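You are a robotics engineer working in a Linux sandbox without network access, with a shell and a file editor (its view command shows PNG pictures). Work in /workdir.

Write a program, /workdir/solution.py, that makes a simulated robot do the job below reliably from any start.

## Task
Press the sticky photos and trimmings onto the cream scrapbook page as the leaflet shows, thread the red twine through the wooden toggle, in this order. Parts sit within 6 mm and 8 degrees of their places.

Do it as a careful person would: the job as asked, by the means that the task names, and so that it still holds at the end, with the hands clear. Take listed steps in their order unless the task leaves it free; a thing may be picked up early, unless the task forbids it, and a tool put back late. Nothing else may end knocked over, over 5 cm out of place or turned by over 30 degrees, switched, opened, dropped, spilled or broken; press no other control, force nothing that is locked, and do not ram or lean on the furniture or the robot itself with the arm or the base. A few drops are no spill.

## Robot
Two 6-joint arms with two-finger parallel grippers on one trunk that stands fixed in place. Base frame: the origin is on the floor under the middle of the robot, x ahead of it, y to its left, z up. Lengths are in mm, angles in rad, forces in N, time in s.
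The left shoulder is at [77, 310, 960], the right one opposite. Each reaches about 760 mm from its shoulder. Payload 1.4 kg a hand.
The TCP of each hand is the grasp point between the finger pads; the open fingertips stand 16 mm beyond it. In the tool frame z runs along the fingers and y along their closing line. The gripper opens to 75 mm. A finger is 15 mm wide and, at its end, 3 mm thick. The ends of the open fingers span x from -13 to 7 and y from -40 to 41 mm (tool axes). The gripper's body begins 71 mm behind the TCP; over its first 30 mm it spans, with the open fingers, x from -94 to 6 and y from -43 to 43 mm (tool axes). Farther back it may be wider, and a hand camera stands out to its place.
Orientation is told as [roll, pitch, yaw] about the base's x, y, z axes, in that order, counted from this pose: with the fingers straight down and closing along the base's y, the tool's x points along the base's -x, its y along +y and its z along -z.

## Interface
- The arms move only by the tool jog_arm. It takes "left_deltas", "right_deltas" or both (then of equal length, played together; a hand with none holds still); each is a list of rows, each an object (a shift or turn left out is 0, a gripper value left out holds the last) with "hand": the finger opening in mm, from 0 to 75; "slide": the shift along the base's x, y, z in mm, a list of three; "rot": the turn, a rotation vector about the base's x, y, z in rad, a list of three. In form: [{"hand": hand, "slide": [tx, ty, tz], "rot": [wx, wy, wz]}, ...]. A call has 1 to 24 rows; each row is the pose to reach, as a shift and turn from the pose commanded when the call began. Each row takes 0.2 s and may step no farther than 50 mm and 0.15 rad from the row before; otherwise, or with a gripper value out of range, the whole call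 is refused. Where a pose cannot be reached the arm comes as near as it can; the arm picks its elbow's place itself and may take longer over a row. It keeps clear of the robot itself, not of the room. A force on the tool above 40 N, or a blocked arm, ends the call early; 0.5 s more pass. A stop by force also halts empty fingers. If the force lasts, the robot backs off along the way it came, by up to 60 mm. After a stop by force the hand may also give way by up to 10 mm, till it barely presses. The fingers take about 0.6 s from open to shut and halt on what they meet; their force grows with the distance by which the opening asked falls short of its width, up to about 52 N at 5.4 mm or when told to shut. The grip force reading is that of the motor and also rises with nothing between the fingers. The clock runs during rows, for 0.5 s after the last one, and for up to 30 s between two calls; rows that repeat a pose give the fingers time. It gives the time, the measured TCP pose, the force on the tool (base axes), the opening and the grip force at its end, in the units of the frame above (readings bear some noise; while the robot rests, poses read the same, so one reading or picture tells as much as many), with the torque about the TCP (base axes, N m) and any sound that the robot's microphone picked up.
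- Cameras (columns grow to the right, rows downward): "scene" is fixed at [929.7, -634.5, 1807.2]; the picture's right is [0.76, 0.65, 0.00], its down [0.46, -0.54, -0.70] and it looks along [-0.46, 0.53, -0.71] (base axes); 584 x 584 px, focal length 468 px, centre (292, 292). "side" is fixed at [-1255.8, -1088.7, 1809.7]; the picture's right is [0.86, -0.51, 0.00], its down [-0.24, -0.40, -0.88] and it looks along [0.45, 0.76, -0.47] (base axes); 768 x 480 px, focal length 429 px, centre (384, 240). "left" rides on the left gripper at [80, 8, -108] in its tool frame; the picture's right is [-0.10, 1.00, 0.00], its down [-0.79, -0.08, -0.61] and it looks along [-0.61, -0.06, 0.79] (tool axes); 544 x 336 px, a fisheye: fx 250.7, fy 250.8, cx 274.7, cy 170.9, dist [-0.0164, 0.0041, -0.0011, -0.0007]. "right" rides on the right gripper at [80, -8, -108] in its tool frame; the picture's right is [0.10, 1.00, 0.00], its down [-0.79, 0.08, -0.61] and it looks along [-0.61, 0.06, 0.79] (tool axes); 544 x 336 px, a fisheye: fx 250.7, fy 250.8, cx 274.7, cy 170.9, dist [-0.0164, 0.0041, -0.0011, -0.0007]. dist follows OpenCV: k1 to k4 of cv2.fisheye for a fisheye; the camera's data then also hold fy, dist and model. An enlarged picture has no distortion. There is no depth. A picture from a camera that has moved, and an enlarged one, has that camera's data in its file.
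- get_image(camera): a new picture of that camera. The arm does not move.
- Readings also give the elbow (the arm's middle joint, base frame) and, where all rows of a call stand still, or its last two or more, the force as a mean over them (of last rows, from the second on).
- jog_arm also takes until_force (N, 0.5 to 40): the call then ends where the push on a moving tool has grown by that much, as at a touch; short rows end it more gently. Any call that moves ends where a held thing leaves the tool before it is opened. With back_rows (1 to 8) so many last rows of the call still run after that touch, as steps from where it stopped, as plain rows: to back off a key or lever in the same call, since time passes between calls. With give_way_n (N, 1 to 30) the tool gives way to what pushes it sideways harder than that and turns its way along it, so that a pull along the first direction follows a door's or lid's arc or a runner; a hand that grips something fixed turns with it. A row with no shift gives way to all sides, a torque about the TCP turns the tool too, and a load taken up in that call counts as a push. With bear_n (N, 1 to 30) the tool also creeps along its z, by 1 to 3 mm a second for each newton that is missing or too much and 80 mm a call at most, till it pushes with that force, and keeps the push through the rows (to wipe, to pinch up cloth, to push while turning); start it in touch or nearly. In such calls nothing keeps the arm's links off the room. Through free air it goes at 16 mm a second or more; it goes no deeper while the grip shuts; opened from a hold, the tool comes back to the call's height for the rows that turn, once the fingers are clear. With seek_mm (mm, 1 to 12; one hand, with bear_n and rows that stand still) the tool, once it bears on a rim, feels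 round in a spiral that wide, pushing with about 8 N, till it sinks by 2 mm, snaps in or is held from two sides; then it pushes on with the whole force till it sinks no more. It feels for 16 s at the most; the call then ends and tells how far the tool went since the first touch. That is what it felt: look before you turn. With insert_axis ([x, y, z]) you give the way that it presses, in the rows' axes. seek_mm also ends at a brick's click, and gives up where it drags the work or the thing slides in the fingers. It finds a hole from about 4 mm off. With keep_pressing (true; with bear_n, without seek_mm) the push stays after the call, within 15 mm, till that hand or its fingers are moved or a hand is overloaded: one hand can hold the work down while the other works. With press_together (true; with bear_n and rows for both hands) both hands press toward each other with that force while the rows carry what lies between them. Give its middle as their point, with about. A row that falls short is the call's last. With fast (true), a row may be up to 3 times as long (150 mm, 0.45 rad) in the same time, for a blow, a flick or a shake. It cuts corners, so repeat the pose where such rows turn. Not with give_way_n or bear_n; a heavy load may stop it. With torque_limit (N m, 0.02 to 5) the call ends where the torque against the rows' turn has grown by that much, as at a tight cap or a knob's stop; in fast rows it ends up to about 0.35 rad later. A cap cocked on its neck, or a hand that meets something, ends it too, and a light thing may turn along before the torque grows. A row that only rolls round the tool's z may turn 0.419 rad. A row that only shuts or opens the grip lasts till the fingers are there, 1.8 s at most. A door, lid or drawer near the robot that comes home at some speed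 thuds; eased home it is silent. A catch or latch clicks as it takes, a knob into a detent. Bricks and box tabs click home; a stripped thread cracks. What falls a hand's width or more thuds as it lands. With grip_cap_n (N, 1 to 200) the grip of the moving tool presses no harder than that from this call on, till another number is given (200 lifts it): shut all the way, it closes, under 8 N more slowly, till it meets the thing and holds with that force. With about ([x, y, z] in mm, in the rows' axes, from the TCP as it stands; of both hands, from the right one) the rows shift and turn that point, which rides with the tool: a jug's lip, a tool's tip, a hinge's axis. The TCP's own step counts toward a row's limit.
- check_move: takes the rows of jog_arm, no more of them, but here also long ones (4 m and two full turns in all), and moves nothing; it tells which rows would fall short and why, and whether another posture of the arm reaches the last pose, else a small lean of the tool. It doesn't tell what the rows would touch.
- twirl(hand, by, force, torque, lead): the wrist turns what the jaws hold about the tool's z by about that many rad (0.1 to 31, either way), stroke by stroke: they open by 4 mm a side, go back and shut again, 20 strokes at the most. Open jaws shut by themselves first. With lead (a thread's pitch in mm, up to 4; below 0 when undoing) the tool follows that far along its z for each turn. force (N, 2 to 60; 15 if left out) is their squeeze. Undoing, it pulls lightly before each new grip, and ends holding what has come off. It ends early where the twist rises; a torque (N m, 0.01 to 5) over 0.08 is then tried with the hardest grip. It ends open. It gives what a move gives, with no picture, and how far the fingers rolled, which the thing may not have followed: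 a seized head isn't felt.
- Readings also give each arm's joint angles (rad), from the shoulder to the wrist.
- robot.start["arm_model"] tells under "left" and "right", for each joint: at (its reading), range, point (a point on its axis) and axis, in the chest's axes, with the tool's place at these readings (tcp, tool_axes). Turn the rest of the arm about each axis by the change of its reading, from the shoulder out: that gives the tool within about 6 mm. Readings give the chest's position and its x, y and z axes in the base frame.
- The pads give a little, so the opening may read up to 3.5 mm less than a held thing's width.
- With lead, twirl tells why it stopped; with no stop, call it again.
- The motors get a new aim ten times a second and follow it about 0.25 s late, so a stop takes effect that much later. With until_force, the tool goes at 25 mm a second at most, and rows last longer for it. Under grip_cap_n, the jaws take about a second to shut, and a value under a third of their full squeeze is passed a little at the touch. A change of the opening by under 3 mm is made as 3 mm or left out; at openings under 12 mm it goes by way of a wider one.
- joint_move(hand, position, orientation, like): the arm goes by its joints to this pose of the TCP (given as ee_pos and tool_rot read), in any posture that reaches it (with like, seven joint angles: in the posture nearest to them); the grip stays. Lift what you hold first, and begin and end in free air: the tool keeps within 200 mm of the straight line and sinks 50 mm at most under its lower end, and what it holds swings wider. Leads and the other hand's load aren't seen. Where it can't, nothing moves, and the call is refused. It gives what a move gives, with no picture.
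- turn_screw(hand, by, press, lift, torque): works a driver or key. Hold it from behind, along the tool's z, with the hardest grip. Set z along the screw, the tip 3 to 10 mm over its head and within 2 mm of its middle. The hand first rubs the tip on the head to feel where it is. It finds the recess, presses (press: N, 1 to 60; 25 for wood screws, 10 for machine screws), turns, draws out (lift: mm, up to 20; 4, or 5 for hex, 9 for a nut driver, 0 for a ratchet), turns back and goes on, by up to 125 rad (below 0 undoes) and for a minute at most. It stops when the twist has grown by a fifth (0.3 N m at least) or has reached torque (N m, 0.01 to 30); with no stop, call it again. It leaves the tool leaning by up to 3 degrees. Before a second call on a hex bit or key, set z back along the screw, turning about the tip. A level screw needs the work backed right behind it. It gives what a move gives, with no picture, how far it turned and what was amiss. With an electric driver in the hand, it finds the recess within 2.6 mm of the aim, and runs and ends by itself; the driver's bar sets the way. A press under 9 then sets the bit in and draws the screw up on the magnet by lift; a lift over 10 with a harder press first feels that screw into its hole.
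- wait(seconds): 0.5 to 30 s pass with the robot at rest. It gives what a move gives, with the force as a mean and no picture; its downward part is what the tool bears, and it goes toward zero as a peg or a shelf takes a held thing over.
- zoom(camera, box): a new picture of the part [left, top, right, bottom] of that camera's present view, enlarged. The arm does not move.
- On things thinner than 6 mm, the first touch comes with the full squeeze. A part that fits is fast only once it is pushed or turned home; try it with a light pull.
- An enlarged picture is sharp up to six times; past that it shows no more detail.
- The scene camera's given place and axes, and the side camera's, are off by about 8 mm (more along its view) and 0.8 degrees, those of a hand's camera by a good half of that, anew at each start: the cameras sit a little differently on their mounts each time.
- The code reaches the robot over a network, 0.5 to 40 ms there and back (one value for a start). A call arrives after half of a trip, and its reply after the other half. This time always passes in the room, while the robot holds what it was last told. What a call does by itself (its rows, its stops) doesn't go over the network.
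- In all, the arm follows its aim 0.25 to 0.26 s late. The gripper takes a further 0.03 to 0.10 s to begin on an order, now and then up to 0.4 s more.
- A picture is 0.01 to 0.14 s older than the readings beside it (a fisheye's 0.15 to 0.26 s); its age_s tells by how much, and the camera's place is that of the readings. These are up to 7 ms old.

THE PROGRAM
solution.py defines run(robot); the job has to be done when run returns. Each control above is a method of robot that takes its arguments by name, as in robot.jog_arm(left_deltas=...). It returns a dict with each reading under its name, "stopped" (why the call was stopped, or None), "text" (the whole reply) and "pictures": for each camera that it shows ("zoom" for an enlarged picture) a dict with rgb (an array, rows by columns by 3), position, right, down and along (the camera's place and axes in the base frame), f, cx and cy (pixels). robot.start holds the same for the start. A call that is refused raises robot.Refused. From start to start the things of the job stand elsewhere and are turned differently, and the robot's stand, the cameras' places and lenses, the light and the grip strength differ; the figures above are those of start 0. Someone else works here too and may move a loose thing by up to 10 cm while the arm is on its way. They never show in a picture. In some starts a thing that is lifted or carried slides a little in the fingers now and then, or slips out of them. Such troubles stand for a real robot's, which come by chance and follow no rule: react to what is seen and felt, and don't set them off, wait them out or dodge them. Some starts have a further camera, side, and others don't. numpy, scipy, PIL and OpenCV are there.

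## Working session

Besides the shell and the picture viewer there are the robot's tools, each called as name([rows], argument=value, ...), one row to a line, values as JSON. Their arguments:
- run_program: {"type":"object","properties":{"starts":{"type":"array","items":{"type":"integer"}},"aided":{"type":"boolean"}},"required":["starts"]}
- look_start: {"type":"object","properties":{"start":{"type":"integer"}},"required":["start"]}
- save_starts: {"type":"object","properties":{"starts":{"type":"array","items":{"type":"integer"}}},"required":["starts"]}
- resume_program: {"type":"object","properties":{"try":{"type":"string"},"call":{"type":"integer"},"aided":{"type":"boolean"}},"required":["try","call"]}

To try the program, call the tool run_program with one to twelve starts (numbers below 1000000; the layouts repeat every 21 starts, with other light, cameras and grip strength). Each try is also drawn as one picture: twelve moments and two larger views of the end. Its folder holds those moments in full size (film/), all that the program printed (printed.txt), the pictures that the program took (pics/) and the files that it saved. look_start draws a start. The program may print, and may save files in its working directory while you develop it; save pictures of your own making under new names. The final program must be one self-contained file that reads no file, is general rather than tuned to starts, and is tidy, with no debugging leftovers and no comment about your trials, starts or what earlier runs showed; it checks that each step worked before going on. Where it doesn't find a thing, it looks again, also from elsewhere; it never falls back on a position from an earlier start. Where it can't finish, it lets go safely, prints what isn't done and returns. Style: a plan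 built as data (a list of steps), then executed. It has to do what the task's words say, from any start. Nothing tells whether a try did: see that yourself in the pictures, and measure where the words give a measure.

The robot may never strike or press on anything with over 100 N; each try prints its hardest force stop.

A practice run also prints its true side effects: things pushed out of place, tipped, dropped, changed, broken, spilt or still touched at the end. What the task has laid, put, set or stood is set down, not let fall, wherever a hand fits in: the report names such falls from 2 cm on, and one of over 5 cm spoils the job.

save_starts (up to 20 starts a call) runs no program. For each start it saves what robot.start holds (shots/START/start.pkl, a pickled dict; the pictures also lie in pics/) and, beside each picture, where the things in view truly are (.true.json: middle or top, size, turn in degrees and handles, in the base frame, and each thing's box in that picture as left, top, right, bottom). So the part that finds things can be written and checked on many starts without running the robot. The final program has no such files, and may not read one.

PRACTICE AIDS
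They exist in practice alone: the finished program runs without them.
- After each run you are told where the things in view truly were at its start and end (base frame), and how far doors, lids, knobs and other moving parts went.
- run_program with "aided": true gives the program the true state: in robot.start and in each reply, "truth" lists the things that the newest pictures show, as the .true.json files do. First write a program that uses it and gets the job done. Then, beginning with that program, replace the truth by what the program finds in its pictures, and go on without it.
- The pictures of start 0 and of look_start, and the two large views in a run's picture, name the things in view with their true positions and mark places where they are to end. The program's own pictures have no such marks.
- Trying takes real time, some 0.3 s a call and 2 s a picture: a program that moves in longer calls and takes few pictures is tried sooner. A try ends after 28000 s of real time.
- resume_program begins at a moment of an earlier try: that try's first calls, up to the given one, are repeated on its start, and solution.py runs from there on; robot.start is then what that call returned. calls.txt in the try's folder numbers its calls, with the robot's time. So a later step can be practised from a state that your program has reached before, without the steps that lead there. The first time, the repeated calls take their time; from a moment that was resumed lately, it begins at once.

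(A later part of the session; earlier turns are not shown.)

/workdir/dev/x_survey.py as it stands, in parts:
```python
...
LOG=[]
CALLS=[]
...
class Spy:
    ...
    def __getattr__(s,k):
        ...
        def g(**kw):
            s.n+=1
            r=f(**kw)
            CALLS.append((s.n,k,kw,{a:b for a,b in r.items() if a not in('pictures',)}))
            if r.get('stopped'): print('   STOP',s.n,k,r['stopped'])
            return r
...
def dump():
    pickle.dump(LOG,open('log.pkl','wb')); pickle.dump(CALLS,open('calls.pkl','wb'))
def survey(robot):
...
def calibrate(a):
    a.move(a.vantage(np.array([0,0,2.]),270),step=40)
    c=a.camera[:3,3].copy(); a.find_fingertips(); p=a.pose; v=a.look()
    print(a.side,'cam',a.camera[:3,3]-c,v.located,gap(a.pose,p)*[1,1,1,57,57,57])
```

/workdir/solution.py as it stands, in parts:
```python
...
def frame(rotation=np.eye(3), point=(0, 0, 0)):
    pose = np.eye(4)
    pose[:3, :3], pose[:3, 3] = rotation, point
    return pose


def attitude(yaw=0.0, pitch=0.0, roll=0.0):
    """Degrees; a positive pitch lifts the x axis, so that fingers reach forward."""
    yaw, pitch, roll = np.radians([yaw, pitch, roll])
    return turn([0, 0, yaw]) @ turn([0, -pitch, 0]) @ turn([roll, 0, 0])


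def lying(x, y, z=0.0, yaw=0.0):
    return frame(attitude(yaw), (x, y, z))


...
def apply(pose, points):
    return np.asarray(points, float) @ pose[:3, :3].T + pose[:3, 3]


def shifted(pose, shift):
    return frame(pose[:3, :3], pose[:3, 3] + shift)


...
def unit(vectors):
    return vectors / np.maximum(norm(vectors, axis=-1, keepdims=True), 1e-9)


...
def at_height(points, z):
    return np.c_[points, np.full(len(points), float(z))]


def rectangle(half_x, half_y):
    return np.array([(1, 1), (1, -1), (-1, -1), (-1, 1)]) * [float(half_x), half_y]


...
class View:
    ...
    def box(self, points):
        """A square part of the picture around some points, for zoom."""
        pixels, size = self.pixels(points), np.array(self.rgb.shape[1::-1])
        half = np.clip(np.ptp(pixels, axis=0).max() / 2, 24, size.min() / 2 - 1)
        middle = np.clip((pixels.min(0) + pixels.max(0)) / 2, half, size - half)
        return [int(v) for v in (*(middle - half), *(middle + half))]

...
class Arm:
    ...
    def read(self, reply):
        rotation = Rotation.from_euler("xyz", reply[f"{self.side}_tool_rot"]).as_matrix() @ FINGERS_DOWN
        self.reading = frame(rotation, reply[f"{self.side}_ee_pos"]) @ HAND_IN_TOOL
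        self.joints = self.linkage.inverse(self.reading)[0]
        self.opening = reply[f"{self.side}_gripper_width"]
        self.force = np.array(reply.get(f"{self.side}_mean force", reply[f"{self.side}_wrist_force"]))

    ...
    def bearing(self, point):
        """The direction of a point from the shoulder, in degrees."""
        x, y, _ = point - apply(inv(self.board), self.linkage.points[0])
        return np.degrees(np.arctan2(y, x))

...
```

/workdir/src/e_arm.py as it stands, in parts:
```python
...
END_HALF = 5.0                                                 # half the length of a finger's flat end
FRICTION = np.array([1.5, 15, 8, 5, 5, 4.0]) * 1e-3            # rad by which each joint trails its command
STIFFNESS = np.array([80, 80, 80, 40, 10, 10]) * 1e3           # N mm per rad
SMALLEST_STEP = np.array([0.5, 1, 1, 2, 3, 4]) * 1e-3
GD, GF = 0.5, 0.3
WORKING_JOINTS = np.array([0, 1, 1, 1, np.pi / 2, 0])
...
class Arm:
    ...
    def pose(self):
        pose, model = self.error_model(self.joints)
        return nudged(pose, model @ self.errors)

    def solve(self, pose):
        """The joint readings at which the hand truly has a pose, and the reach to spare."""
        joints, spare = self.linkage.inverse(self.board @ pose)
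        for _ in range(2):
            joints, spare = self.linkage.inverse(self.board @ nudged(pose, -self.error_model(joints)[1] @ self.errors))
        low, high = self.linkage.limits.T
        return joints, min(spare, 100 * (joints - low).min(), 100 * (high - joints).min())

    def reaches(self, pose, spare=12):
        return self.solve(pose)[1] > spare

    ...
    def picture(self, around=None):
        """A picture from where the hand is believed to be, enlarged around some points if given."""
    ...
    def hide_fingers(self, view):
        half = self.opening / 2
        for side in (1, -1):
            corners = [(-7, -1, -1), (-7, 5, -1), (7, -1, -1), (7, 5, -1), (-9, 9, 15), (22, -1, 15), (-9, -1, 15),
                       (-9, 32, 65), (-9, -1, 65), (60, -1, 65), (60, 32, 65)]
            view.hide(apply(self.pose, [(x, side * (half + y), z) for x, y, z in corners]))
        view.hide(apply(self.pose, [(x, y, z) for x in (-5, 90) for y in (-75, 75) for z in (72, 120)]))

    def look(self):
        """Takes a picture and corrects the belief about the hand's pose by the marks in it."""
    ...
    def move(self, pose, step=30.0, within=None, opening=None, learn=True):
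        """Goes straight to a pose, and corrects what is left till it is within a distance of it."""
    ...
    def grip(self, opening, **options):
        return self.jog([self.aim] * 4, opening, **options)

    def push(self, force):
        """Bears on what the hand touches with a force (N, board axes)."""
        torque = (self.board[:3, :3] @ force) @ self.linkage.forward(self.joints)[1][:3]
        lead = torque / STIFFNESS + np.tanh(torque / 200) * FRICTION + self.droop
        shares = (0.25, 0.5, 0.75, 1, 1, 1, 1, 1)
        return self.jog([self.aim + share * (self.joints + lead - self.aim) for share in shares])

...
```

```bash
cd /workdir && sed -i 's/^GD, GF = 0.5, 0.3/GD, GF = 0.4, 0.12/; s/np.array(\[1.5, 15, 8, 5, 5, 4.0\])/np.array([1.5, 15, 6, 4, 5, 4.0])/' src/e_arm.py && cat >> dev/x_survey.py <<'EOF'
def tr(name,page):
    for c in CALLS[::-1]:
        for t in c[3].get('truth',[]):
            if name in t['name']: return np.r_[np.array(t['centre'])-page,t.get('turn',0)+90]
def shot(a,key,around=None):
    v=a.look(); LOG.append((key+' raw',v.lens,v.pose,v.hidden,a.pose,a.opening))
    if around is not None:
        z=a.picture(around); a.hide_fingers(z); LOG.append((key+' zoom',z.lens,z.pose,z.hidden,a.pose,a.opening))
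def hand_at(a,P,yaw=0,h=0.5,pitches=range(0,41,5),spare=14):
    for pt in pitches:
        H=P@frame(attitude(yaw,pt),(0,0,h+5*np.sin(np.radians(pt))))
        if a.reaches(H,spare) and a.reaches(shifted(H,(0,0,30)),spare-4): return H,pt
def extra():
    r=CALLS[-1][3]
    return {k:v for k,v in r.items() if not k.startswith(('left_','right_','chest','truth','text','stopped','stops',"right joints","left joints"))}
EOF
python3 -c "
import json;print(json.load(open('/workdir/shots/0/pics/000_scene.true.json'))[:2] if isinstance(json.load(open('/workdir/shots/0/pics/000_scene.true.json')),list) else 0)"
cat > dev/x3.py <<'EOF'
def run(robot):
    robot=Spy(robot)
    try: main(robot)
    finally: dump()
def main(robot):
    arms,page,z=survey(robot)
    a=arms['right']; calibrate(a)
    def say(s): print(robot.n,s,'hand',a.pose[:3,3],'w',a.opening,CALLS[-1][3].get('right_grip_force'),'F',a.force,'part',tr('pier',page),extra())
    P=lying(100,-215,8); box=lambda P:apply(P,at_height(rectangle(48,40),7))
    H,pt=hand_at(a,P,pitches=[20,25]); print(pt)
    a.move(shifted(H,(0,0,30)),opening=72); shot(a,'over',box(P))
    a.move(shifted(H,(0,0,12))); a.move(H,within=1.5); say('down'); shot(a,'down',box(P))
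    a.grip(0,grip_cap_n=10); say('shut'); a.grip(0); say('shut'); shot(a,'shut',box(P))
    a.move(shifted(H,(0,0,20))); say('lifted'); shot(a,'lifted',box(shifted(P,(0,0,20))))
    Q=lying(22,0,2); G=Q@inv(P)@H; print(a.solve(G)[1])
    a.move(shifted(G,(0,0,26))); say('carried'); shot(a,'carried',box(shifted(Q,(0,0,26))))
    a.move(shifted(G,(0,0,8)),within=1.5); say('low'); shot(a,'low',box(shifted(Q,(0,0,8))))
    a.move(shifted(G,(0,0,-2)),learn=False); say('set'); shot(a,'set',box(Q))
    a.grip(72); say('open'); a.move(shifted(G,(0,0,30))); say('away'); shot(a,'away',box(Q))
    a.move(shifted(G,(0,0,12))); a.move(shifted(G,(0,0,1)),within=1.5); a.grip(0); a.grip(0); say('again')
    a.move(shifted(G,(0,0,15)),learn=False); say('lift again'); shot(a,'again',box(Q))
    a.move(shifted(G,(0,0,-2)),learn=False); say('set')
    a.grip(72); a.move(shifted(G,(0,0,30)))
    for f in(4,8,14,22):
        a.move(shifted(G,(0,0,30)),opening=0); a.move(shifted(G,(0,0,12)),within=2); a.move(shifted(G,(0,0,5)),learn=False); say('touch')
        a.push((0,0,-f)); say('push %d'%f)
        a.move(shifted(G,(0,0,30)),learn=False); a.grip(72); shot(a,'pressed',None); say('off')
        a.move(shifted(G,(0,0,12))); a.move(shifted(G,(0,0,1)),within=1.5); a.grip(0); a.grip(0)
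        a.move(shifted(G,(0,0,10)),learn=False); say('pull')
        a.move(shifted(G,(0,0,-1)),learn=False); a.grip(72); a.move(shifted(G,(0,0,30)))
EOF
cat src/*.py dev/x_survey.py dev/x3.py > solution.py
```

```text
0
```

```bash
cd /workdir && head -c 900 shots/0/pics/000_scene.true.json; python3 -c "
import pickle
C=pickle.load(open('runs/012_start0/calls.pkl','rb'))
print(C[-1][3]['truth'][:2])"
```

```text
{"time_s": 0.0, "things": [{"name": "big wheel photo", "centre": [595.0, 95.0, 766.0], "size": [54.0, 82.0, 7.0], "yaw": -90.0, "tilt": 0, "foot_top_z": [762.0, 769.0], "box": [357, 343, 393, 372]}, {"name": "pier photo", "centre": [595.0, -335.0, 766.0], "size": [54.0, 82.0, 7.0], "yaw": -90.0, "tilt": 0, "foot_top_z": [762.0, 769.0], "box": [246, 457, 289, 499]}, {"name": "lighthouse photo", "centre": [595.0, 190.0, 766.0], "size": [54.0, 82.0, 7.0], "yaw": -90.0, "tilt": 0, "foot_top_z": [762.0, 769.0], "box": [376, 323, 412, 350]}, {"name": "title banner", "centre": [500.0, 150.0, 766.0], "size": [156.0, 34.0, 7.0], "yaw": -90.0, "tilt": 0, "foot_top_z": [762.0, 769.0], "box": [337, 309, 378, 348]}, {"name": "journaling tag", "centre": [405.0, -420.0, 766.0], "size": [76.0, 42.0, 7.0], "yaw": -90.0, "tilt": 0, "foot_top_z": [762.0, 769.0], "box": [166, 435, 200, 468]}, {"name": "fair[{'name': 'big wheel photo', 'centre': [595.0, 95.0, 766.0], 'size': [54.0, 82.0, 7.0], 'yaw': -90.0, 'tilt': 0, 'foot_top_z': [762.0, 769.0]}, {'name': 'pier photo', 'centre': [595.0, -335.0, 766.0], 'size': [54.0, 82.0, 7.0], 'yaw': -90.0, 'tilt': 0, 'foot_top_z': [762.0, 769.0]}]
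```

```bash
cd /workdir && sed -i "s/t.get('turn',0)+90\]/t.get('yaw',0)+90,t.get('tilt',0)]/" dev/x_survey.py && cat src/*.py dev/x_survey.py dev/x3.py > solution.py
```

```text
(no output)
```

run_program(starts=[0], aided=true)

```text
start 0: the program ran to its end; ended at 131 s after 126 calls; force stops 0; side effects: none; picture: runs/013_start0/film.png
truly, at the start (base frame, mm): big wheel photo middle [595.0, 95.0, 766.0], turned -90.0 degrees; pier photo middle [595.0, -335.0, 766.0], turned -90.0 degrees; lighthouse photo middle [595.0, 190.0, 766.0], turned -90.0 degrees; title banner middle [500.0, 150.0, 766.0], turned -90.0 degrees; journaling tag middle [405.0, -420.0, 766.0], turned -90.0 degrees; fair ticket middle [610.0, -430.0, 766.0], turned -90.0 degrees; pink heart middle [534.0, -425.0, 766.0], turned -90.0 degrees; yellow star middle [493.0, -335.0, 766.0], turned -90.0 degrees; stitched green button middle [405.0, -325.0, 766.0], turned -90.0 degrees; stitched blue button middle [420.0, 190.0, 766.0], turned -90.0 degrees; wooden toggle middle [420.0, 100.0, 772.0], turned -90.0 degrees; red twine middle [612.0, 362.0, 745.0]
truly, at the end (base frame, mm): big wheel photo middle [595.0, 95.0, 766.0], turned -90.0 degrees; pier photo middle [529.0, -120.0, 759.0], turned -90.0 degrees; lighthouse photo middle [595.0, 190.0, 766.0], turned -90.0 degrees; title banner middle [500.0, 150.0, 766.0], turned -90.0 degrees; journaling tag middle [405.0, -420.0, 766.0], turned -90.0 degrees; fair ticket middle [610.0, -430.0, 766.0], turned -90.0 degrees; pink heart middle [534.0, -425.0, 766.0], turned -90.0 degrees; yellow star middle [493.0, -335.0, 766.0], turned -90.0 degrees; stitched green button middle [405.0, -325.0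, 766.0], turned -90.0 degrees; stitched blue button middle [420.0, 190.0, 766.0], turned -90.0 degrees; wooden toggle middle [420.0, 100.0, 772.0], turned -90.0 degrees; red twine middle [612.0, 362.0, 745.0]; scrapbook page middle [495.0, -120.0, 755.0], turned -90.0 degrees; black project board middle [495.0, -120.0, 751.0], turned -90.0 degrees; page leaflet middle [889.0, 4.0, 873.0], turned -99.0 degrees
.9 F [-0.4  0.9 -0.6] part [ 100. -215.   30.    0.    0.] {'t': 24.1}
81.98649978600548
31 carried hand [23.   1.4 31.6] w 53.5 13.2 F [-2.8 -0.8  0.5] part [24. -1. 35.  0.  0.] {'t': 26.6}
36 low hand [21.6 -0.1 11.4] w 53.5 12.3 F [ 0.1 -0.6 -0.1] part [22. -1. 15.  0.  0.] {'t': 29.4}
39 set hand [21.6 -1.1  4.8] w 53.5 12.8 F [-0.3 -1.1  3.2] part [21. -1.  8.  0.  1.] {'t': 30.4}
42 open hand [23.4 -1.5  5. ] w 72.5 0.0 F [ 0.9 -0.   0.9] part [21. -1.  5.  0.  0.] {'t': 32.0}
43 away hand [21.9  0.1 34.7] w 72.5 0.1 F [ 0.1 -0.3 -1.3] part [21. -1.  5.  0.  0.] {'t': 33.1}
51 again hand [22.8  0.4  3.8] w 53.3 9.8 F [0.  0.2 2. ] part [21.  1.  6.  0.  0.] {'t': 40.9}
52 lift again hand [19.5 -0.8 11.8] w 53.3 9.7 F [-0.6  0.3 -0.5] part [18. -1. 12.  0.  1.] {'t': 41.9}
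55 set hand [24.6  0.5  4.9] w 53.3 9.7 F [-0.5 -0.1  0.6] part [24.  2.  7.  0.  1.] {'t': 42.9}
62 touch hand [23.4  0.5 10.3] w 0.0 2.5 F [-1.5 -0.5  1.9] part [24.  2.  5.  0.  0.] {'t': 51.8}
63 push 4 hand [23.   0.4  9.6] w 0.0 2.3 F [-0.4  0.1  4.9] part [24.  2.  5.  0.  0.] {'t': 53.9}
66 off hand [22.6  1.  36.1] w 71.8 None F [-0.4 -0.  -0.7] part [24.  2.  5.  0.  0.] {'taken': ''}
72 pull hand [21.5  0.5 11.1] w 53.3 12.7 F [-0.5  0.4 -1. ] part [23.  1. 10.  0.  0.] {'t': 64.3}
78 touch hand [21.7  1.7 10.9] w 21.6 0.7 F [1.9 1.  4.7] part [27.  1.  5.  0.  0.] {'t': 71.3}
79 push 8 hand [21.9  1.2  9.2] w 0.0 14.9 F [-0.6 -0.3  7.7] part [27.  1.  5.  0.  0.] {'t': 73.5}
82 off hand [20.5  0.9 33.1] w 72.2 None F [ 0.1  0.2 -0.5] part [27.  1.  5.  0.  0.] {'taken': ''}
89 pull hand [19.3 -0.3  8.8] w 53.3 10.7 F [-0.3 -0.6 -1.1] part [24.  0.  8.  0.  1.] {'t': 84.8}
96 touch hand [23.7  1.6 11. ] w 0.0 40.9 F [2.2 0.3 0.7] part [30.  2.  5.  0.  0.] {'t': 93.0}
97 push 14 hand [23.3 -0.3  7.8] w 0.0 40.2 F [-0.7 -0.2 15.4] part [30.  2.  5.  0.  0.] {'t': 95.2}
100 off hand [22.3  0.2 33. ] w 71.4 None F [ 0.1  0.1 -0.9] part [30.  2.  5.  0.  0.] {'taken': ''}
106 pull hand [19.7 -0.7 10. ] w 53.3 12.6 F [-0.6  0.2 -0.8] part [28. -2. 10.  0.  1.] {'t': 105.7}
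114 touch hand [21.8 -0.5 11.4] w 0.0 40.2 F [-0.8 -0.3  0.5] part [32.  0.  6.  0.  0.] {'t': 115.0}
115 push 22 hand [19.  -1.5  5.2] w 0.0 40.4 F [-1.2 -0.2 23.3] part [32.  0.  5.  0.  0.] {'t': 117.1}
118 off hand [21.4 -1.2 33.6] w 71.6 None F [ 0.3 -0.1 -0.5] part [32.  0.  6.  0.  0.] {'taken': ''}
123 pull hand [19.7 -0.8 10.3] w 53.3 12.1 F [ 0.2  0.8 -1.1] part [29. -2. 11.  0.  1.] {'t': 127.2}
```

```bash
cd /workdir; head -9 runs/013_start0/printed.txt; cat > dev/sheet.py <<'EOF'
import pickle,sys,cv2,numpy as np
# usage: sheet.py run out cols size filter...
L=pickle.load(open(f'runs/{sys.argv[1]}/log.pkl','rb')); cols=int(sys.argv[3]); S=int(sys.argv[4]); f=sys.argv[5:]
T=[]
for i,e in enumerate(L):
    k=str(e[0])
    if not f or any((x in k) if not x.isdigit() else int(x)==i for x in f):
        im=np.ascontiguousarray(e[1]['rgb'][::-1,::-1]); h,w=im.shape[:2]
        t=np.zeros((S,S,3),np.uint8); r=cv2.resize(im,(S,int(h*S/w)),interpolation=cv2.INTER_AREA if S<w else cv2.INTER_CUBIC); t[:len(r)]=r
        cv2.putText(t,f'{i} {k}',(4,16),0,.5,(0,255,0),1,cv2.LINE_AA); T.append(t)
while len(T)%cols: T.append(T[0]*0)
cv2.imwrite(sys.argv[2],np.vstack([np.hstack(T[i:i+cols]) for i in range(0,len(T),cols)])[...,::-1])
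EOF
python3 dev/sheet.py 013_start0 pics/s13.png 3 440 zoom
```

```text
board [13. -8. 26.] 0.0 [ 9.8 -2.1 12.6] -0.012965293072985546
right cam [-4.6 -0.2  5.6] True [12.3 -2.5 13.7 -0.9 -0.9  3.2]
20
21 down hand [ 100.8 -215.6   10.4] w 71.6 0.0 F [ 0.3 -0.2 -0.6] part [ 100. -215.   12.    0.    0.] {'t': 19.2}
24 shut hand [ 100.7 -214.9    8.5] w 53.5 13.3 F [ 0.   0.1 -0.1] part [ 100. -215.   12.    0.    0.] {'t': 21.8}
25 shut hand [ 100.7 -215.1    8.5] w 53.5 13.4 F [-0.3  0.3  0.2] part [ 100. -215.   12.    0.    0.] {'t': 23.1}
28 lifted hand [ 100.4 -214.6   27.2] w 53.5 12.9 F [-0.4  0.9 -0.6] part [ 100. -215.   30.    0.    0.] {'t': 24.1}
81.98649978600548
31 carried hand [23.   1.4 31.6] w 53.5 13.2 F [-2.8 -0.8  0.5] part [24. -1. 35.  0.  0.] {'t': 26.6}
```

View /workdir/pics/s13.png

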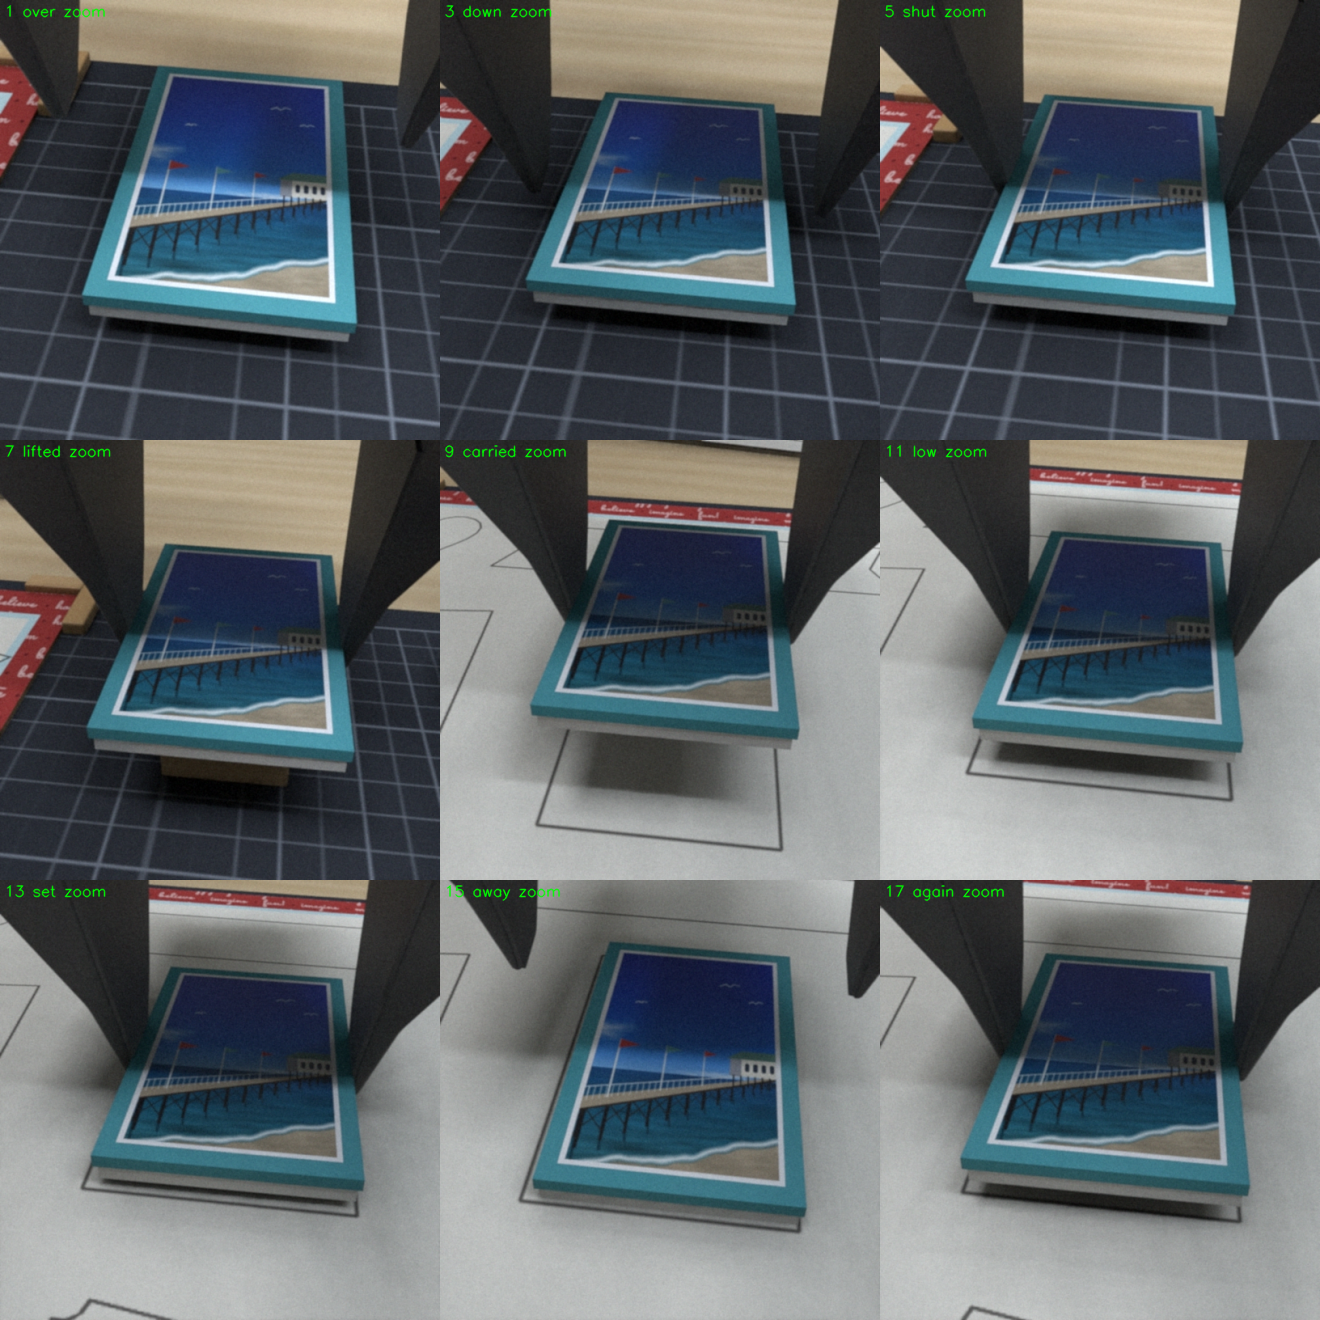

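```bash
cd /workdir && cat > dev/x3.py <<'EOF'
def run(robot):
    robot=Spy(robot)
    try: main(robot)
    finally: dump()
def main(robot):
    arms,page,z=survey(robot)
    a=arms['right']; calibrate(a)
    name='pier'
    def say(s): print(robot.n,s,a.pose[:3,3],a.opening,CALLS[-1][3].get('right_grip_force'),'F',a.force,tr(name,page),{k:v for k,v in extra().items() if k!='t'} or '')
    def now():
        t=tr(name,page); return lying(t[0],t[1],t[2]-3.5,t[3])
    for name,P,Q,pts,w,yaw in(('pier',lying(100,-215,8),lying(22,0,2),[20],72,0),('green',lying(-90,-205,8),lying(-112,0,2),[0],48,0)):
        H,pt=hand_at(a,P,pitches=pts,h=1.5)
        a.move(shifted(H,(0,0,30)),opening=w); a.look()
        a.move(shifted(H,(0,0,12))); a.move(H,within=1.5); say('down')
        a.grip(0,grip_cap_n=10); say('shut')
        a.move(shifted(H,(0,0,25))); G=Q@inv(P)@H
        a.move(shifted(G,(0,0,30))); a.look()
        def put():
            nonlocal G
            a.move(shifted(G,(0,0,6)),within=1.5); t=tr(name,page); G=shifted(G,np.r_[Q[:2,3]-t[:2]+a.pose[:2,3]-G[:2,3],0])
            a.move(shifted(G,(0,0,3)),within=1.5); a.move(shifted(G,(0,0,-1)),learn=False); say('set'); a.grip(w); a.move(shifted(G,(0,0,30)))
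        put()
        for f in(8,12,16,22,30):
            T=lying(*now()[:2,3],9,20)
            a.move(shifted(T,(0,0,20)),opening=0); a.grip(0); a.move(shifted(T,(0,0,5)),within=2); a.move(shifted(T,(0,0,-1)),learn=False)
            a.push((0,0,-f)); say('push %d'%f)
            a.move(shifted(T,(0,0,25)),learn=False); a.grip(w)
            G=now()@inv(P)@H
            a.move(shifted(G,(0,0,15))); a.move(shifted(G,(0,0,1)),within=1.5); a.grip(0)
            a.move(shifted(G,(0,0,14)),learn=False); say('pull')
            if tr(name,page)[2]<7: 
                a.grip(w); a.move(shifted(G,(0,0,40))); say('stuck'); break
            put()
EOF
cat src/*.py dev/x_survey.py dev/x3.py > solution.py
```

```text
(no output)
```

run_program(starts=[0], aided=true)

```text
start 0: the program crashed; ended at 32 s after 31 calls; force stops 0; side effects: none; picture: runs/014_start0/film.png
truly, at the start (base frame, mm): big wheel photo middle [595.0, 95.0, 766.0], turned -90.0 degrees; pier photo middle [595.0, -335.0, 766.0], turned -90.0 degrees; lighthouse photo middle [595.0, 190.0, 766.0], turned -90.0 degrees; title banner middle [500.0, 150.0, 766.0], turned -90.0 degrees; journaling tag middle [405.0, -420.0, 766.0], turned -90.0 degrees; fair ticket middle [610.0, -430.0, 766.0], turned -90.0 degrees; pink heart middle [534.0, -425.0, 766.0], turned -90.0 degrees; yellow star middle [493.0, -335.0, 766.0], turned -90.0 degrees; stitched green button middle [405.0, -325.0, 766.0], turned -90.0 degrees; stitched blue button middle [420.0, 190.0, 766.0], turned -90.0 degrees; wooden toggle middle [420.0, 100.0, 772.0], turned -90.0 degrees; red twine middle [612.0, 362.0, 745.0]
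truly, at the end (base frame, mm): big wheel photo middle [595.0, 95.0, 766.0], turned -90.0 degrees; pier photo middle [518.0, -121.0, 760.0], turned -90.0 degrees; lighthouse photo middle [595.0, 190.0, 766.0], turned -90.0 degrees; title banner middle [500.0, 150.0, 766.0], turned -90.0 degrees; journaling tag middle [405.0, -420.0, 766.0], turned -90.0 degrees; fair ticket middle [610.0, -430.0, 766.0], turned -90.0 degrees; pink heart middle [534.0, -425.0, 766.0], turned -90.0 degrees; yellow star middle [493.0, -335.0, 766.0], turned -90.0 degrees; stitched green button middle [405.0, -325.0, 766.0], turned -90.0 degrees; stitched blue button middle [420.0, 190.0, 766.0], turned -90.0 degrees; wooden toggle middle [420.0, 100.0, 772.0], turned -90.0 degrees; red twine middle [612.0, 362.0, 745.0]; scrapbook page middle [495.0, -120.0, 755.0], turned -90.0 degrees; black project board middle [495.0, -120.0, 751.0], turned -90.0 degrees; page leaflet middle [889.0, 4.0, 873.0], turned -99.0 degrees
board [13. -8. 26.] 0.0 [ 9.8 -2.1 12.6] -0.01284426998233495
right cam [-4.3 -0.   5.2] True [12.1 -2.4 14.1 -0.9 -1.   3.2]
19 down [ 100.2 -215.1   11.9] 71.6 0.1 F [1.5 0.5 0.4] [ 100. -215.   12.    0.    0.] 
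20 shut [ 100.  -214.8   11.7] 53.3 11.7 F [-0.2  0.1 -0.1] [ 100. -215.   12.    0.    0.] 
29 set [22.2 -0.4  4.8] 53.3 12.4 F [-1.5 -0.9  0.7] [23. -1.  5.  0.  0.] 
Traceback (most recent call last):
  File "solution.py", line 708, in run
    try: main(robot)
         ~~~~^^^^^^^
  File "solution.py", line 731, in main
    a.move(shifted(T,(0,0,20)),opening=0); a.grip(0); a.move(shifted(T,(0,0,5)),within=2); a.move(shifted(T,(0,0,-1)),learn=False)
    ~~~~~~^^^^^^^^^^^^^^^^^^^^^^^^^^^^^^^
  File "solution.py", line 623, in move
    complete = self.follow(self.line(pose, step), opening, learn)
                           ~~~~~~~~~^^^^^^^^^^^^
  File "solution.py", line 618, in line
    raise Failed(f"the way is out of the {self.side} arm's reach")
<run_path>.Failed: the way is out of the right arm's reach
```

run_program(starts=[0], aided=true)

```text
start 0: the program ran to its end; ended at 322 s after 264 calls; force stops 0; side effects: none; picture: runs/015_start0/film.png
truly, at the start (base frame, mm): big wheel photo middle [595.0, 95.0, 766.0], turned -90.0 degrees; pier photo middle [595.0, -335.0, 766.0], turned -90.0 degrees; lighthouse photo middle [595.0, 190.0, 766.0], turned -90.0 degrees; title banner middle [500.0, 150.0, 766.0], turned -90.0 degrees; journaling tag middle [405.0, -420.0, 766.0], turned -90.0 degrees; fair ticket middle [610.0, -430.0, 766.0], turned -90.0 degrees; pink heart middle [534.0, -425.0, 766.0], turned -90.0 degrees; yellow star middle [493.0, -335.0, 766.0], turned -90.0 degrees; stitched green button middle [405.0, -325.0, 766.0], turned -90.0 degrees; stitched blue button middle [420.0, 190.0, 766.0], turned -90.0 degrees; wooden toggle middle [420.0, 100.0, 772.0], turned -90.0 degrees; red twine middle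 [612.0, 362.0, 745.0]
truly, at the end (base frame, mm): big wheel photo middle [595.0, 95.0, 766.0], turned -90.0 degrees; pier photo middle [519.0, -119.0, 759.0], turned -90.0 degrees; lighthouse photo middle [595.0, 190.0, 766.0], turned -90.0 degrees; title banner middle [500.0, 150.0, 766.0], turned -90.0 degrees; journaling tag middle [405.0, -420.0, 766.0], turned -90.0 degrees; fair ticket middle [610.0, -430.0, 766.0], turned -90.0 degrees; pink heart middle [534.0, -425.0, 766.0], turned -90.0 degrees; yellow star middle [492.0, -335.0, 766.0], turned -90.0 degrees; stitched green button middle [385.0, -120.0, 760.0], turned -91.0 degrees; stitched blue button middle [420.0, 190.0, 766.0], turned -90.0 degrees; wooden toggle middle [420.0, 100.0, 772.0], turned -90.0 degrees; red twine middle [612.0, 362.0, 745.0]; scrapbook page middle [495.0, -120.0, 755.0], turned -90.0 degrees; black project board middle [495.0, -120.0, 751.0], turned -90.0 degrees
2.6 F [-1.5 -1.  -0.7] [22.  1. 18.  1.  0.] 
74 set [20.4  0.7  4.9] 53.3 12.5 F [-2.1 -0.3  6.7] [21.  0.  5.  1.  0.] 
82 push 16 [19.6  0.2  7.7] 0.0 40.4 F [ 1.1  1.1 16.6] [21.  0.  5.  1.  0.] 
94 pull [22.3  0.2 18.2] 53.1 11.9 F [ 1.1  0.2 -1.2] [21.  0. 15.  1.  0.] 
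103 set [23.7  0.1  6.8] 53.1 11.4 F [-2.9  0.2  2.4] [23.  1.  6.  1.  0.] 
113 push 22 [21.4  0.5  6.2] 0.0 7.5 F [ 1.4  0.7 21.5] [23.  1.  5.  1.  0.] 
121 pull [21.9  1.  18.2] 53.1 12.5 F [ 1.3  0.7 -0.6] [20.  0. 14.  1.  0.] 
126 set [24.4  1.2  7.6] 53.1 12.3 F [-1.2 -0.4  3. ] [23.  1.  5.  1.  0.] 
134 push 30 [20.8 -0.   3. ] 0.4 0.0 F [ 1.1  0.7 27.6] [23.  1.  5.  1.  0.] 
140 pull [19.8 -0.8 13.3] 53.3 12.7 F [ 0.3  0.4 -0.9] [19. -1. 13.  1.  1.] 
145 set [23.4  2.   6.7] 53.3 12.6 F [ 0.4 -0.3  0.8] [24.  1.  8.  0.  0.] 
153 down [ -90.  -205.7    8.8] 48.5 0.1 F [ 1.8  0.1 -0.5] [ -90. -205.   12.    0.    0.] 
154 shut [ -91.  -205.2    8.9] 27.1 13.2 F [ 0.1  0.  -0.1] [ -90. -205.   12.    0.    0.] 
161 set [-113.9    1.5    3.9] 27.1 13.3 F [0.2 0.3 0.3] [-111.    1.    7.    0.    1.] 
168 push 8 [-110.3    0.8    9.9] 0.2 0.1 F [0.9 0.2 7.9] [-111.    0.    6.    0.    0.] 
174 pull [-112.6   -0.3   17.5] 27.1 13.0 F [-0.6 -0.9  0.2] [-112.    0.   20.    0.    0.] 
182 set [-113.1   -0.6    3.7] 27.1 13.1 F [-0.1  0.5  0.4] [-113.   -1.    7.    0.    0.] 
189 push 12 [-114.2   -2.4    9.5] 0.2 0.1 F [ 1.6  0.6 12.5] [-113.   -1.    6.    0.    0.] 
195 pull [-114.4   -0.2   16.2] 27.1 12.7 F [ 0.7  0.9 -1.1] [-112.   -2.   18.    0.    0.] 
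201 set [-113.1    1.8    3.5] 27.1 12.9 F [0.6 0.2 1.1] [-111.    0.    6.    0.    0.] 
208 push 16 [-111.3   -0.4    8.8] 0.0 0.1 F [ 1.1  0.2 15.2] [-111.    0.    6.    0.    0.] 
214 pull [-112.4    0.7   16.7] 27.1 11.5 F [ 0.7  0.9 -1. ] [-111.    0.   19.    0.    0.] 
221 set [-113.3    0.2    3.1] 27.1 11.6 F [-1.2 -0.8  0.3] [-112.   -1.    6.    0.    0.] 
230 push 22 [-112.6   -0.4    8.2] 0.0 0.0 F [ 1.   0.5 19.4] [-112.    0.    6.    0.    0.] 
236 pull [-113.8   -1.    16.2] 27.1 13.0 F [-0.6 -0.9 -0.7] [-112.   -1.   18.   -1.    0.] 
241 set [-115.    -0.6    3.3] 27.1 12.9 F [1.1 0.3 5.8] [-114.   -1.    6.   -1.    0.] 
249 push 30 [-116.    -4.     6.5] 0.0 0.1 F [ 1.7  1.1 26.8] [-114.   -1.    6.   -1.    0.] 
255 pull [-115.7   -1.4   15.8] 27.1 13.3 F [-0.8  0.1 -1.6] [-115.   -2.   17.    0.    0.] 
262 set [-111.5    0.8    3.9] 27.1 13.2 F [ 0.1 -0.4  3. ] [-110.    0.    6.   -1.    0.]
```

```bash
cd /workdir; ls -la pics | head -50; head -16 runs/015_start0/printed.txt; python3 -c "
import pickle
C=pickle.load(open('runs/015_start0/calls.pkl','rb'))
ks=set()
for c in C: ks|=set(c[3])
print(ks)
print(C[133][3]['text'])"
```

```text
total 37848
drwxr-xr-x 2 agent agent    4096 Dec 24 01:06 .
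drwxr-xr-x 8 agent agent    4096 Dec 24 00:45 ..
-rw-r--r-- 1 agent agent  529821 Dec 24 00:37 m.png
-rw-r--r-- 1 agent agent 2774382 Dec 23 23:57 m1.png
-rw-r--r-- 1 agent agent 1195588 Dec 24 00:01 m2.png
-rw-r--r-- 1 agent agent 6702472 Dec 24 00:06 mos754.png
-rw-r--r-- 1 agent agent 6700521 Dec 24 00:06 mos756.png
-rw-r--r-- 1 agent agent 6660007 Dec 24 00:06 mos769.png
-rw-r--r-- 1 agent agent 2183612 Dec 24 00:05 mosaic0.png
-rw-r--r-- 1 agent agent 2498536 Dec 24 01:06 s13.png
-rw-r--r-- 1 agent agent 4779080 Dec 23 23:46 scenes0.png
-rw-r--r-- 1 agent agent 4709188 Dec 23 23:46 scenes1.png
board [13. -8. 26.] 0.0 [ 9.8 -2.1 12.6] -0.012868543612757936
right cam [-4.5 -0.1  5.5] True [12.4 -2.4 13.8 -0.9 -1.   3.2]
15 down [  99.3 -215.    10.5] 71.6 0.1 F [ 1.6  0.6 -0.9] [ 100. -215.   12.    0.    0.] 
16 shut [  99.9 -215.2    8.7] 53.5 13.3 F [ 1.4  0.1 -0.4] [ 100. -215.   12.    0.    0.] 
24 set [18.4 -2.4  3.7] 53.5 13.0 F [-1.   0.1  1.6] [19. -1.  9.  1.  0.] 
35 push 8 [19.8 -1.8  8.8] 0.0 39.9 F [0.5 0.6 9.2] [19. -2.  5.  1.  0.] 
42 pull [18.8 -2.2 19.5] 53.3 11.4 F [ 2.2  1.5 -0.6] [18. -3. 19.  1.  0.] 
50 set [21.3  2.3  5.2] 53.3 11.1 F [ 0.1 -0.1 -0.1] [22.  1.  6.  1.  0.] 
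61 push 12 [22.   0.8  8.3] 0.0 40.0 F [-0.2 -0.2 11.7] [22.  1.  5.  1.  0.] 
69 pull [21.6  1.4 18.3] 53.3 12.6 F [-1.5 -1.  -0.7] [22.  1. 18.  1.  0.] 
74 set [20.4  0.7  4.9] 53.3 12.5 F [-2.1 -0.3  6.7] [21.  0.  5.  1.  0.] 
82 push 16 [19.6  0.2  7.7] 0.0 40.4 F [ 1.1  1.1 16.6] [21.  0.  5.  1.  0.] 
94 pull [22.3  0.2 18.2] 53.1 11.9 F [ 1.1  0.2 -1.2] [21.  0. 15.  1.  0.] 
103 set [23.7  0.1  6.8] 53.1 11.4 F [-2.9  0.2  2.4] [23.  1.  6.  1.  0.] 
113 push 22 [21.4  0.5  6.2] 0.0 7.5 F [ 1.4  0.7 21.5] [23.  1.  5.  1.  0.] 
121 pull [21.9  1.  18.2] 53.1 12.5 F [ 1.3  0.7 -0.6] [20.  0. 14.  1.  0.] 
{'right_mean force', 'right_torque', 'right_ee_pos', 'taken', 'right_joint angles', "left joints allow a turn about the tool's z of", "right joints allow a turn about the tool's z of", 'left_elbow', 'left_gripper_width', 'right_elbow', 'left_mean force', 'chest position', 'right_grip_force', 'left_tool_rot', 'truth', '2.60 times; it has an f, cx and cy of its own', 'right_gripper_width', 'left_ee_pos', 'left_grip_force', 'left_wrist_force', 't', 'chest axes', 'text', 'right_tool_rot', 'left_torque', 'stopped', '2.78 times; it has an f, cx and cy of its own', 'left_joint angles', 'right_wrist_force'}
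t: 160.9
left_ee_pos: [282.6, 430.1, 979.8]
left_tool_rot: [0.01, -0.016, -0.002]
left_wrist_force: [0.4, 0.0, 0.5]
left_mean force: [0.45, -0.05, 0.02]
left_torque: [-0.01, 0.01, -0.04]
left_gripper_width: 75.0
left_grip_force: 0.0
left_joint angles: [-0.452, 0.077, 0.0, 1.745, 1.302, 1.573, -0.454]
left_elbow: [95.9, 318.1, 1223.1]
right_ee_pos: [514.3, -120.0, 771.5]
right_tool_rot: [0.016, -0.064, 0.297]
right_wrist_force: [0.5, 0.9, 28.4]
right_mean force: [1.1, 0.74, 27.63]
right_torque: [-0.03, 0.05, -0.01]
right_gripper_width: 0.4
right_grip_force: 0.0
right_joint angles: [0.367, 1.213, 0.0, 0.752, 1.112, 1.559, 0.07]
right_elbow: [308.8, -204.1, 1052.8]
right joints allow a turn about the tool's z of: [1.92, -2.094]
chest position: [-0.5, 0.1, 959.8]
chest axes: [[1.0, 0.0, 0.0005], [0.0, 1.0, -0.0001], [-0.0005, 0.0001, 1.0]]
```

```bash
cd /workdir && ls -la --time-style=full-iso runs/015_start0 runs/014_start0 runs/013_start0| grep -v 1970; ls runs/008_start0/pics | head -80 | tr '\n' ' '; ls runs
```

```text
runs/013_start0:
total 21384
drwxr-xr-x  4 agent agent     4096 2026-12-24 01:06:20.551295180 +0000 .
drwxr-xr-x 17 agent agent     4096 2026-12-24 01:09:56.415304285 +0000 ..
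-rw-r--r--  1 agent agent   509818 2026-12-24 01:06:03.787882514 +0000 calls.pkl
drwxr-xr-x  2 agent agent     4096 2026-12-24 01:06:20.495295178 +0000 film
-rw-r--r--  1 agent agent 20176448 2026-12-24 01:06:03.783294473 +0000 log.pkl
drwxr-xr-x  2 agent agent     4096 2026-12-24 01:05:51.710099505 +0000 pics
-rw-r--r--  1 agent agent     3024 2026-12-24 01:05:59.947294311 +0000 printed.txt
-rw-r--r--  1 agent agent    37151 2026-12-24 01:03:14.706627357 +0000 solution.py

runs/014_start0:
total 1216
drwxr-xr-x  4 agent agent    4096 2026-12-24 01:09:07.715302231 +0000 .
drwxr-xr-x 17 agent agent    4096 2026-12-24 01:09:56.415304285 +0000 ..
-rw-r--r--  1 agent agent  122216 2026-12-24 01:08:50.771100989 +0000 calls.pkl
drwxr-xr-x  2 agent agent    4096 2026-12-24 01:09:07.699302230 +0000 film
-rw-r--r--  1 agent agent       5 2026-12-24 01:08:50.770599849 +0000 log.pkl
drwxr-xr-x  2 agent agent    4096 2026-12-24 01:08:38.387718292 +0000 pics
-rw-r--r--  1 agent agent    1251 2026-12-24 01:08:50.771301516 +0000 printed.txt
-rw-r--r--  1 agent agent   36958 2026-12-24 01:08:02.282697008 +0000 solution.py

runs/015_start0:
total 2356
drwxr-xr-x  4 agent agent    4096 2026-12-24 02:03:26.155439667 +0000 .
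drwxr-xr-x 17 agent agent    4096 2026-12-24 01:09:56.415304285 +0000 ..
-rw-r--r--  1 agent agent 1133907 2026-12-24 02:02:47.843438051 +0000 calls.pkl
drwxr-xr-x  2 agent agent    4096 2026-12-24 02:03:26.055439662 +0000 film
-rw-r--r--  1 agent agent       5 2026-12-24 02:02:47.831438050 +0000 log.pkl
drwxr-xr-x  2 agent agent    4096 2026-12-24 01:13:35.971878491 +0000 pics
-rw-r--r--  1 agent agent    3226 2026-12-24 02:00:31.327432293 +0000 printed.txt
-rw-r--r--  1 agent agent   36976 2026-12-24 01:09:56.421553766 +0000 solution.py
000_left.json 000_left.png 000_right.json 000_right.png 000_scene.json 000_scene.png 000_side.json 000_side.png 002_right.json 002_right.png 004_right.json 004_right.png 007_right.json 007_right.png 009_right.json 009_right.png 011_right.json 011_right.png 013_right.json 013_right.png 016_right.json 016_right.png 018_right.json 018_right.png 020_right.json 020_right.png 023_right.json 023_right.png 025_right.json 025_right.png 027_right.json 027_right.png 030_right.json 030_right.png 032_right.json 032_right.png 034_right.json 034_right.png 037_right.json 037_right.png 039_right.json 039_right.png 041_right.json 041_right.png 044_right.json 044_right.png 046_right.json 046_right.png 049_right.json 049_right.png 051_right.json 051_right.png 052_zoom.json 052_zoom.png 053_zoom.json 053_zoom.png 055_right.json 055_right.png 056_zoom.json 056_zoom.png 058_right.json 058_right.png 059_zoom.json 059_zoom.png 060_zoom.json 060_zoom.png 064_left.json 064_left.png 067_left.json 067_left.png 069_left.json 069_left.png 071_left.json 071_left.png 073_left.json 073_left.png 076_left.json 076_left.png 078_left.json 078_left.png 002_start1
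003_start0
004_start0
005_start0
006_start0
007_start2
008_start0
008_start2
009_start0
010_start0
011_start0
012_start0
013_start0
014_start0
015_start0
```

```bash
cd /workdir && python3 - <<'EOF'
s=open('dev/x_survey.py').read()
s=s.replace("            r=f(**kw)\n","            t0=time.time(); r=f(**kw); r['real']=time.time()-t0\n            open('progress.txt','a').write('%d %s t=%s real=%.1f\\n'%(s.n,k,r.get('t'),r['real']))\n            if r['real']>25: raise SystemExit('slow call %d'%s.n)\n")
s=s.replace("('left_','right_',","('real','taken','left_','right_',")
open('dev/x_survey.py','w').write(s)
EOF
cat > dev/x3.py <<'EOF'
def run(robot):
    robot=Spy(robot)
    try: main(robot)
    finally: dump()
def main(robot):
    arms,page,z=survey(robot)
    a=arms['right']; calibrate(a)
    # leaflet
    L=np.array([889,4,873])-page
    for pt in (35,45):
        R=attitude(a.bearing(L),pt); 
        for d in range(170,400,10):
            P=frame(R,L+(0,0,-30)-R@(d*unit(attitude(pitch=14)@-a.camera[:3,3])+a.camera[:3,3]))
            if a.reaches(P) and P[0,3]<150: break
        print(pt,d,P[:3,3]); a.move(P,step=40)
        v=a.picture(); LOG.append(('leaf raw',v.lens,v.pose,None))
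        for dy,dz in((-70,-50),(-70,30),(60,30),(60,-50)):
            zz=a.picture(L+(0,dy,dz)+np.array([(0,y,z) for y in(-60,60) for z in(-40,40)])); LOG.append(('leaf zoom',zz.lens,zz.pose,None))
    a.move(frame(attitude(0,10),(-60,-100,120)))
    name='green'
    def say(s): print(robot.n,s,a.pose[:3,3],a.opening,CALLS[-1][3].get('right_grip_force'),'F',a.force,tr(name,page),{k:v for k,v in extra().items() if k!='t'} or '',flush=True)
    P,Q,w=lying(-90,-205,8),lying(-112,0,2),48
    H,pt=hand_at(a,P,h=1.5)
    a.move(shifted(H,(0,0,30)),opening=w); a.look()
    a.move(shifted(H,(0,0,12))); a.move(H,within=1.5); say('down')
    a.grip(0,grip_cap_n=10); say('shut')
    a.move(shifted(H,(0,0,25))); G=Q@inv(P)@H
    a.move(shifted(G,(0,0,30))); a.look()
    a.move(shifted(G,(0,0,3)),within=1.5); a.move(shifted(G,(0,0,-1)),learn=False); say('set'); a.grip(w); a.move(shifted(G,(0,0,30)))
    T=lying(-112,0,9,20)
    a.move(shifted(T,(0,0,20)),opening=0); a.grip(0); a.move(shifted(T,(0,0,5)),within=2); a.move(shifted(T,(0,0,-1)),learn=False)
    a.push((0,0,-20)); say('push'); robot.wait(seconds=4); say('wait')
    a.move(shifted(T,(0,0,25)),learn=False)
    T=lying(-112,-24,5,0)
    a.move(shifted(T,(0,0,20))); a.move(T,within=1.5)
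    for y in range(6,30,4):
        a.move(shifted(T,(0,y,0)),learn=False); say('nudge %d'%(y-24))
EOF
cat src/*.py dev/x_survey.py dev/x3.py > solution.py
```

```text
(no output)
```

run_program(starts=[0], aided=true)

```text
start 0: the program crashed; ended at 9 s after 10 calls; force stops 0; side effects: none; picture: runs/016_start0/film.png
truly, at the start (base frame, mm): big wheel photo middle [595.0, 95.0, 766.0], turned -90.0 degrees; pier photo middle [595.0, -335.0, 766.0], turned -90.0 degrees; lighthouse photo middle [595.0, 190.0, 766.0], turned -90.0 degrees; title banner middle [500.0, 150.0, 766.0], turned -90.0 degrees; journaling tag middle [405.0, -420.0, 766.0], turned -90.0 degrees; fair ticket middle [610.0, -430.0, 766.0], turned -90.0 degrees; pink heart middle [534.0, -425.0, 766.0], turned -90.0 degrees; yellow star middle [493.0, -335.0, 766.0], turned -90.0 degrees; stitched green button middle [405.0, -325.0, 766.0], turned -90.0 degrees; stitched blue button middle [420.0, 190.0, 766.0], turned -90.0 degrees; wooden toggle middle [420.0, 100.0, 772.0], turned -90.0 degrees; red twine middle [612.0, 362.0, 745.0]
truly, at the end (base frame, mm): big wheel photo middle [595.0, 95.0, 766.0], turned -90.0 degrees; pier photo middle [595.0, -335.0, 766.0], turned -90.0 degrees; lighthouse photo middle [595.0, 190.0, 766.0], turned -90.0 degrees; title banner middle [500.0, 150.0, 766.0], turned -90.0 degrees; journaling tag middle [405.0, -420.0, 766.0], turned -90.0 degrees; fair ticket middle [610.0, -430.0, 766.0], turned -90.0 degrees; pink heart middle [534.0, -425.0, 766.0], turned -90.0 degrees; yellow star middle [493.0, -335.0, 766.0], turned -90.0 degrees; stitched green button middle [405.0, -325.0, 766.0], turned -90.0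 degrees; stitched blue button middle [420.0, 190.0, 766.0], turned -90.0 degrees; wooden toggle middle [420.0, 100.0, 772.0], turned -90.0 degrees; red twine middle [612.0, 362.0, 745.0]; scrapbook page middle [495.0, -120.0, 755.0], turned -90.0 degrees; black project board middle [495.0, -120.0, 751.0], turned -90.0 degrees
board [13. -8. 26.] 0.0 [ 9.8 -2.1 12.6] -0.012961273270583318
right cam [-4.4 -0.1  5.4] True [12.  -2.9 13.8 -1.  -0.9  3.1]
35 390 [168.8  30.1  87. ]
Traceback (most recent call last):
  File "solution.py", line 710, in run
    try: main(robot)
         ~~~~^^^^^^^
  File "solution.py", line 722, in main
    print(pt,d,P[:3,3]); a.move(P,step=40)
                         ~~~~~~^^^^^^^^^^^
  File "solution.py", line 623, in move
    complete = self.follow(self.line(pose, step), opening, learn)
                           ~~~~~~~~~^^^^^^^^^^^^
  File "solution.py", line 618, in line
    raise Failed(f"the way is out of the {self.side} arm's reach")
<run_path>.Failed: the way is out of the right arm's reach
```

```bash
cd /workdir; cat runs/016_start0/progress.txt | awk '{printf "%s:%s:%s ", $1,substr($2,1,3),substr($4,6)}'
```

```text
1:jog:1.0 2:jog:1.0 3:get:1.1 4:zoo:1.8 5:jog:2.7 6:jog:1.7 7:zoo:1.3 8:jog:1.4 9:zoo:1.6 10:get:1.2 
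```

```bash
cd /workdir && sed -i 's/range(170,400,10)/range(170,700,10)/; s/P\[0,3\]<150/P[0,3]<125/; s/for pt in (35,45)/for pt in (45,)/; s/L+(0,0,-30)-R/L+(0,0,10)-R/' dev/x3.py && cat src/*.py dev/x_survey.py dev/x3.py > solution.py
```

```text
(no output)
```

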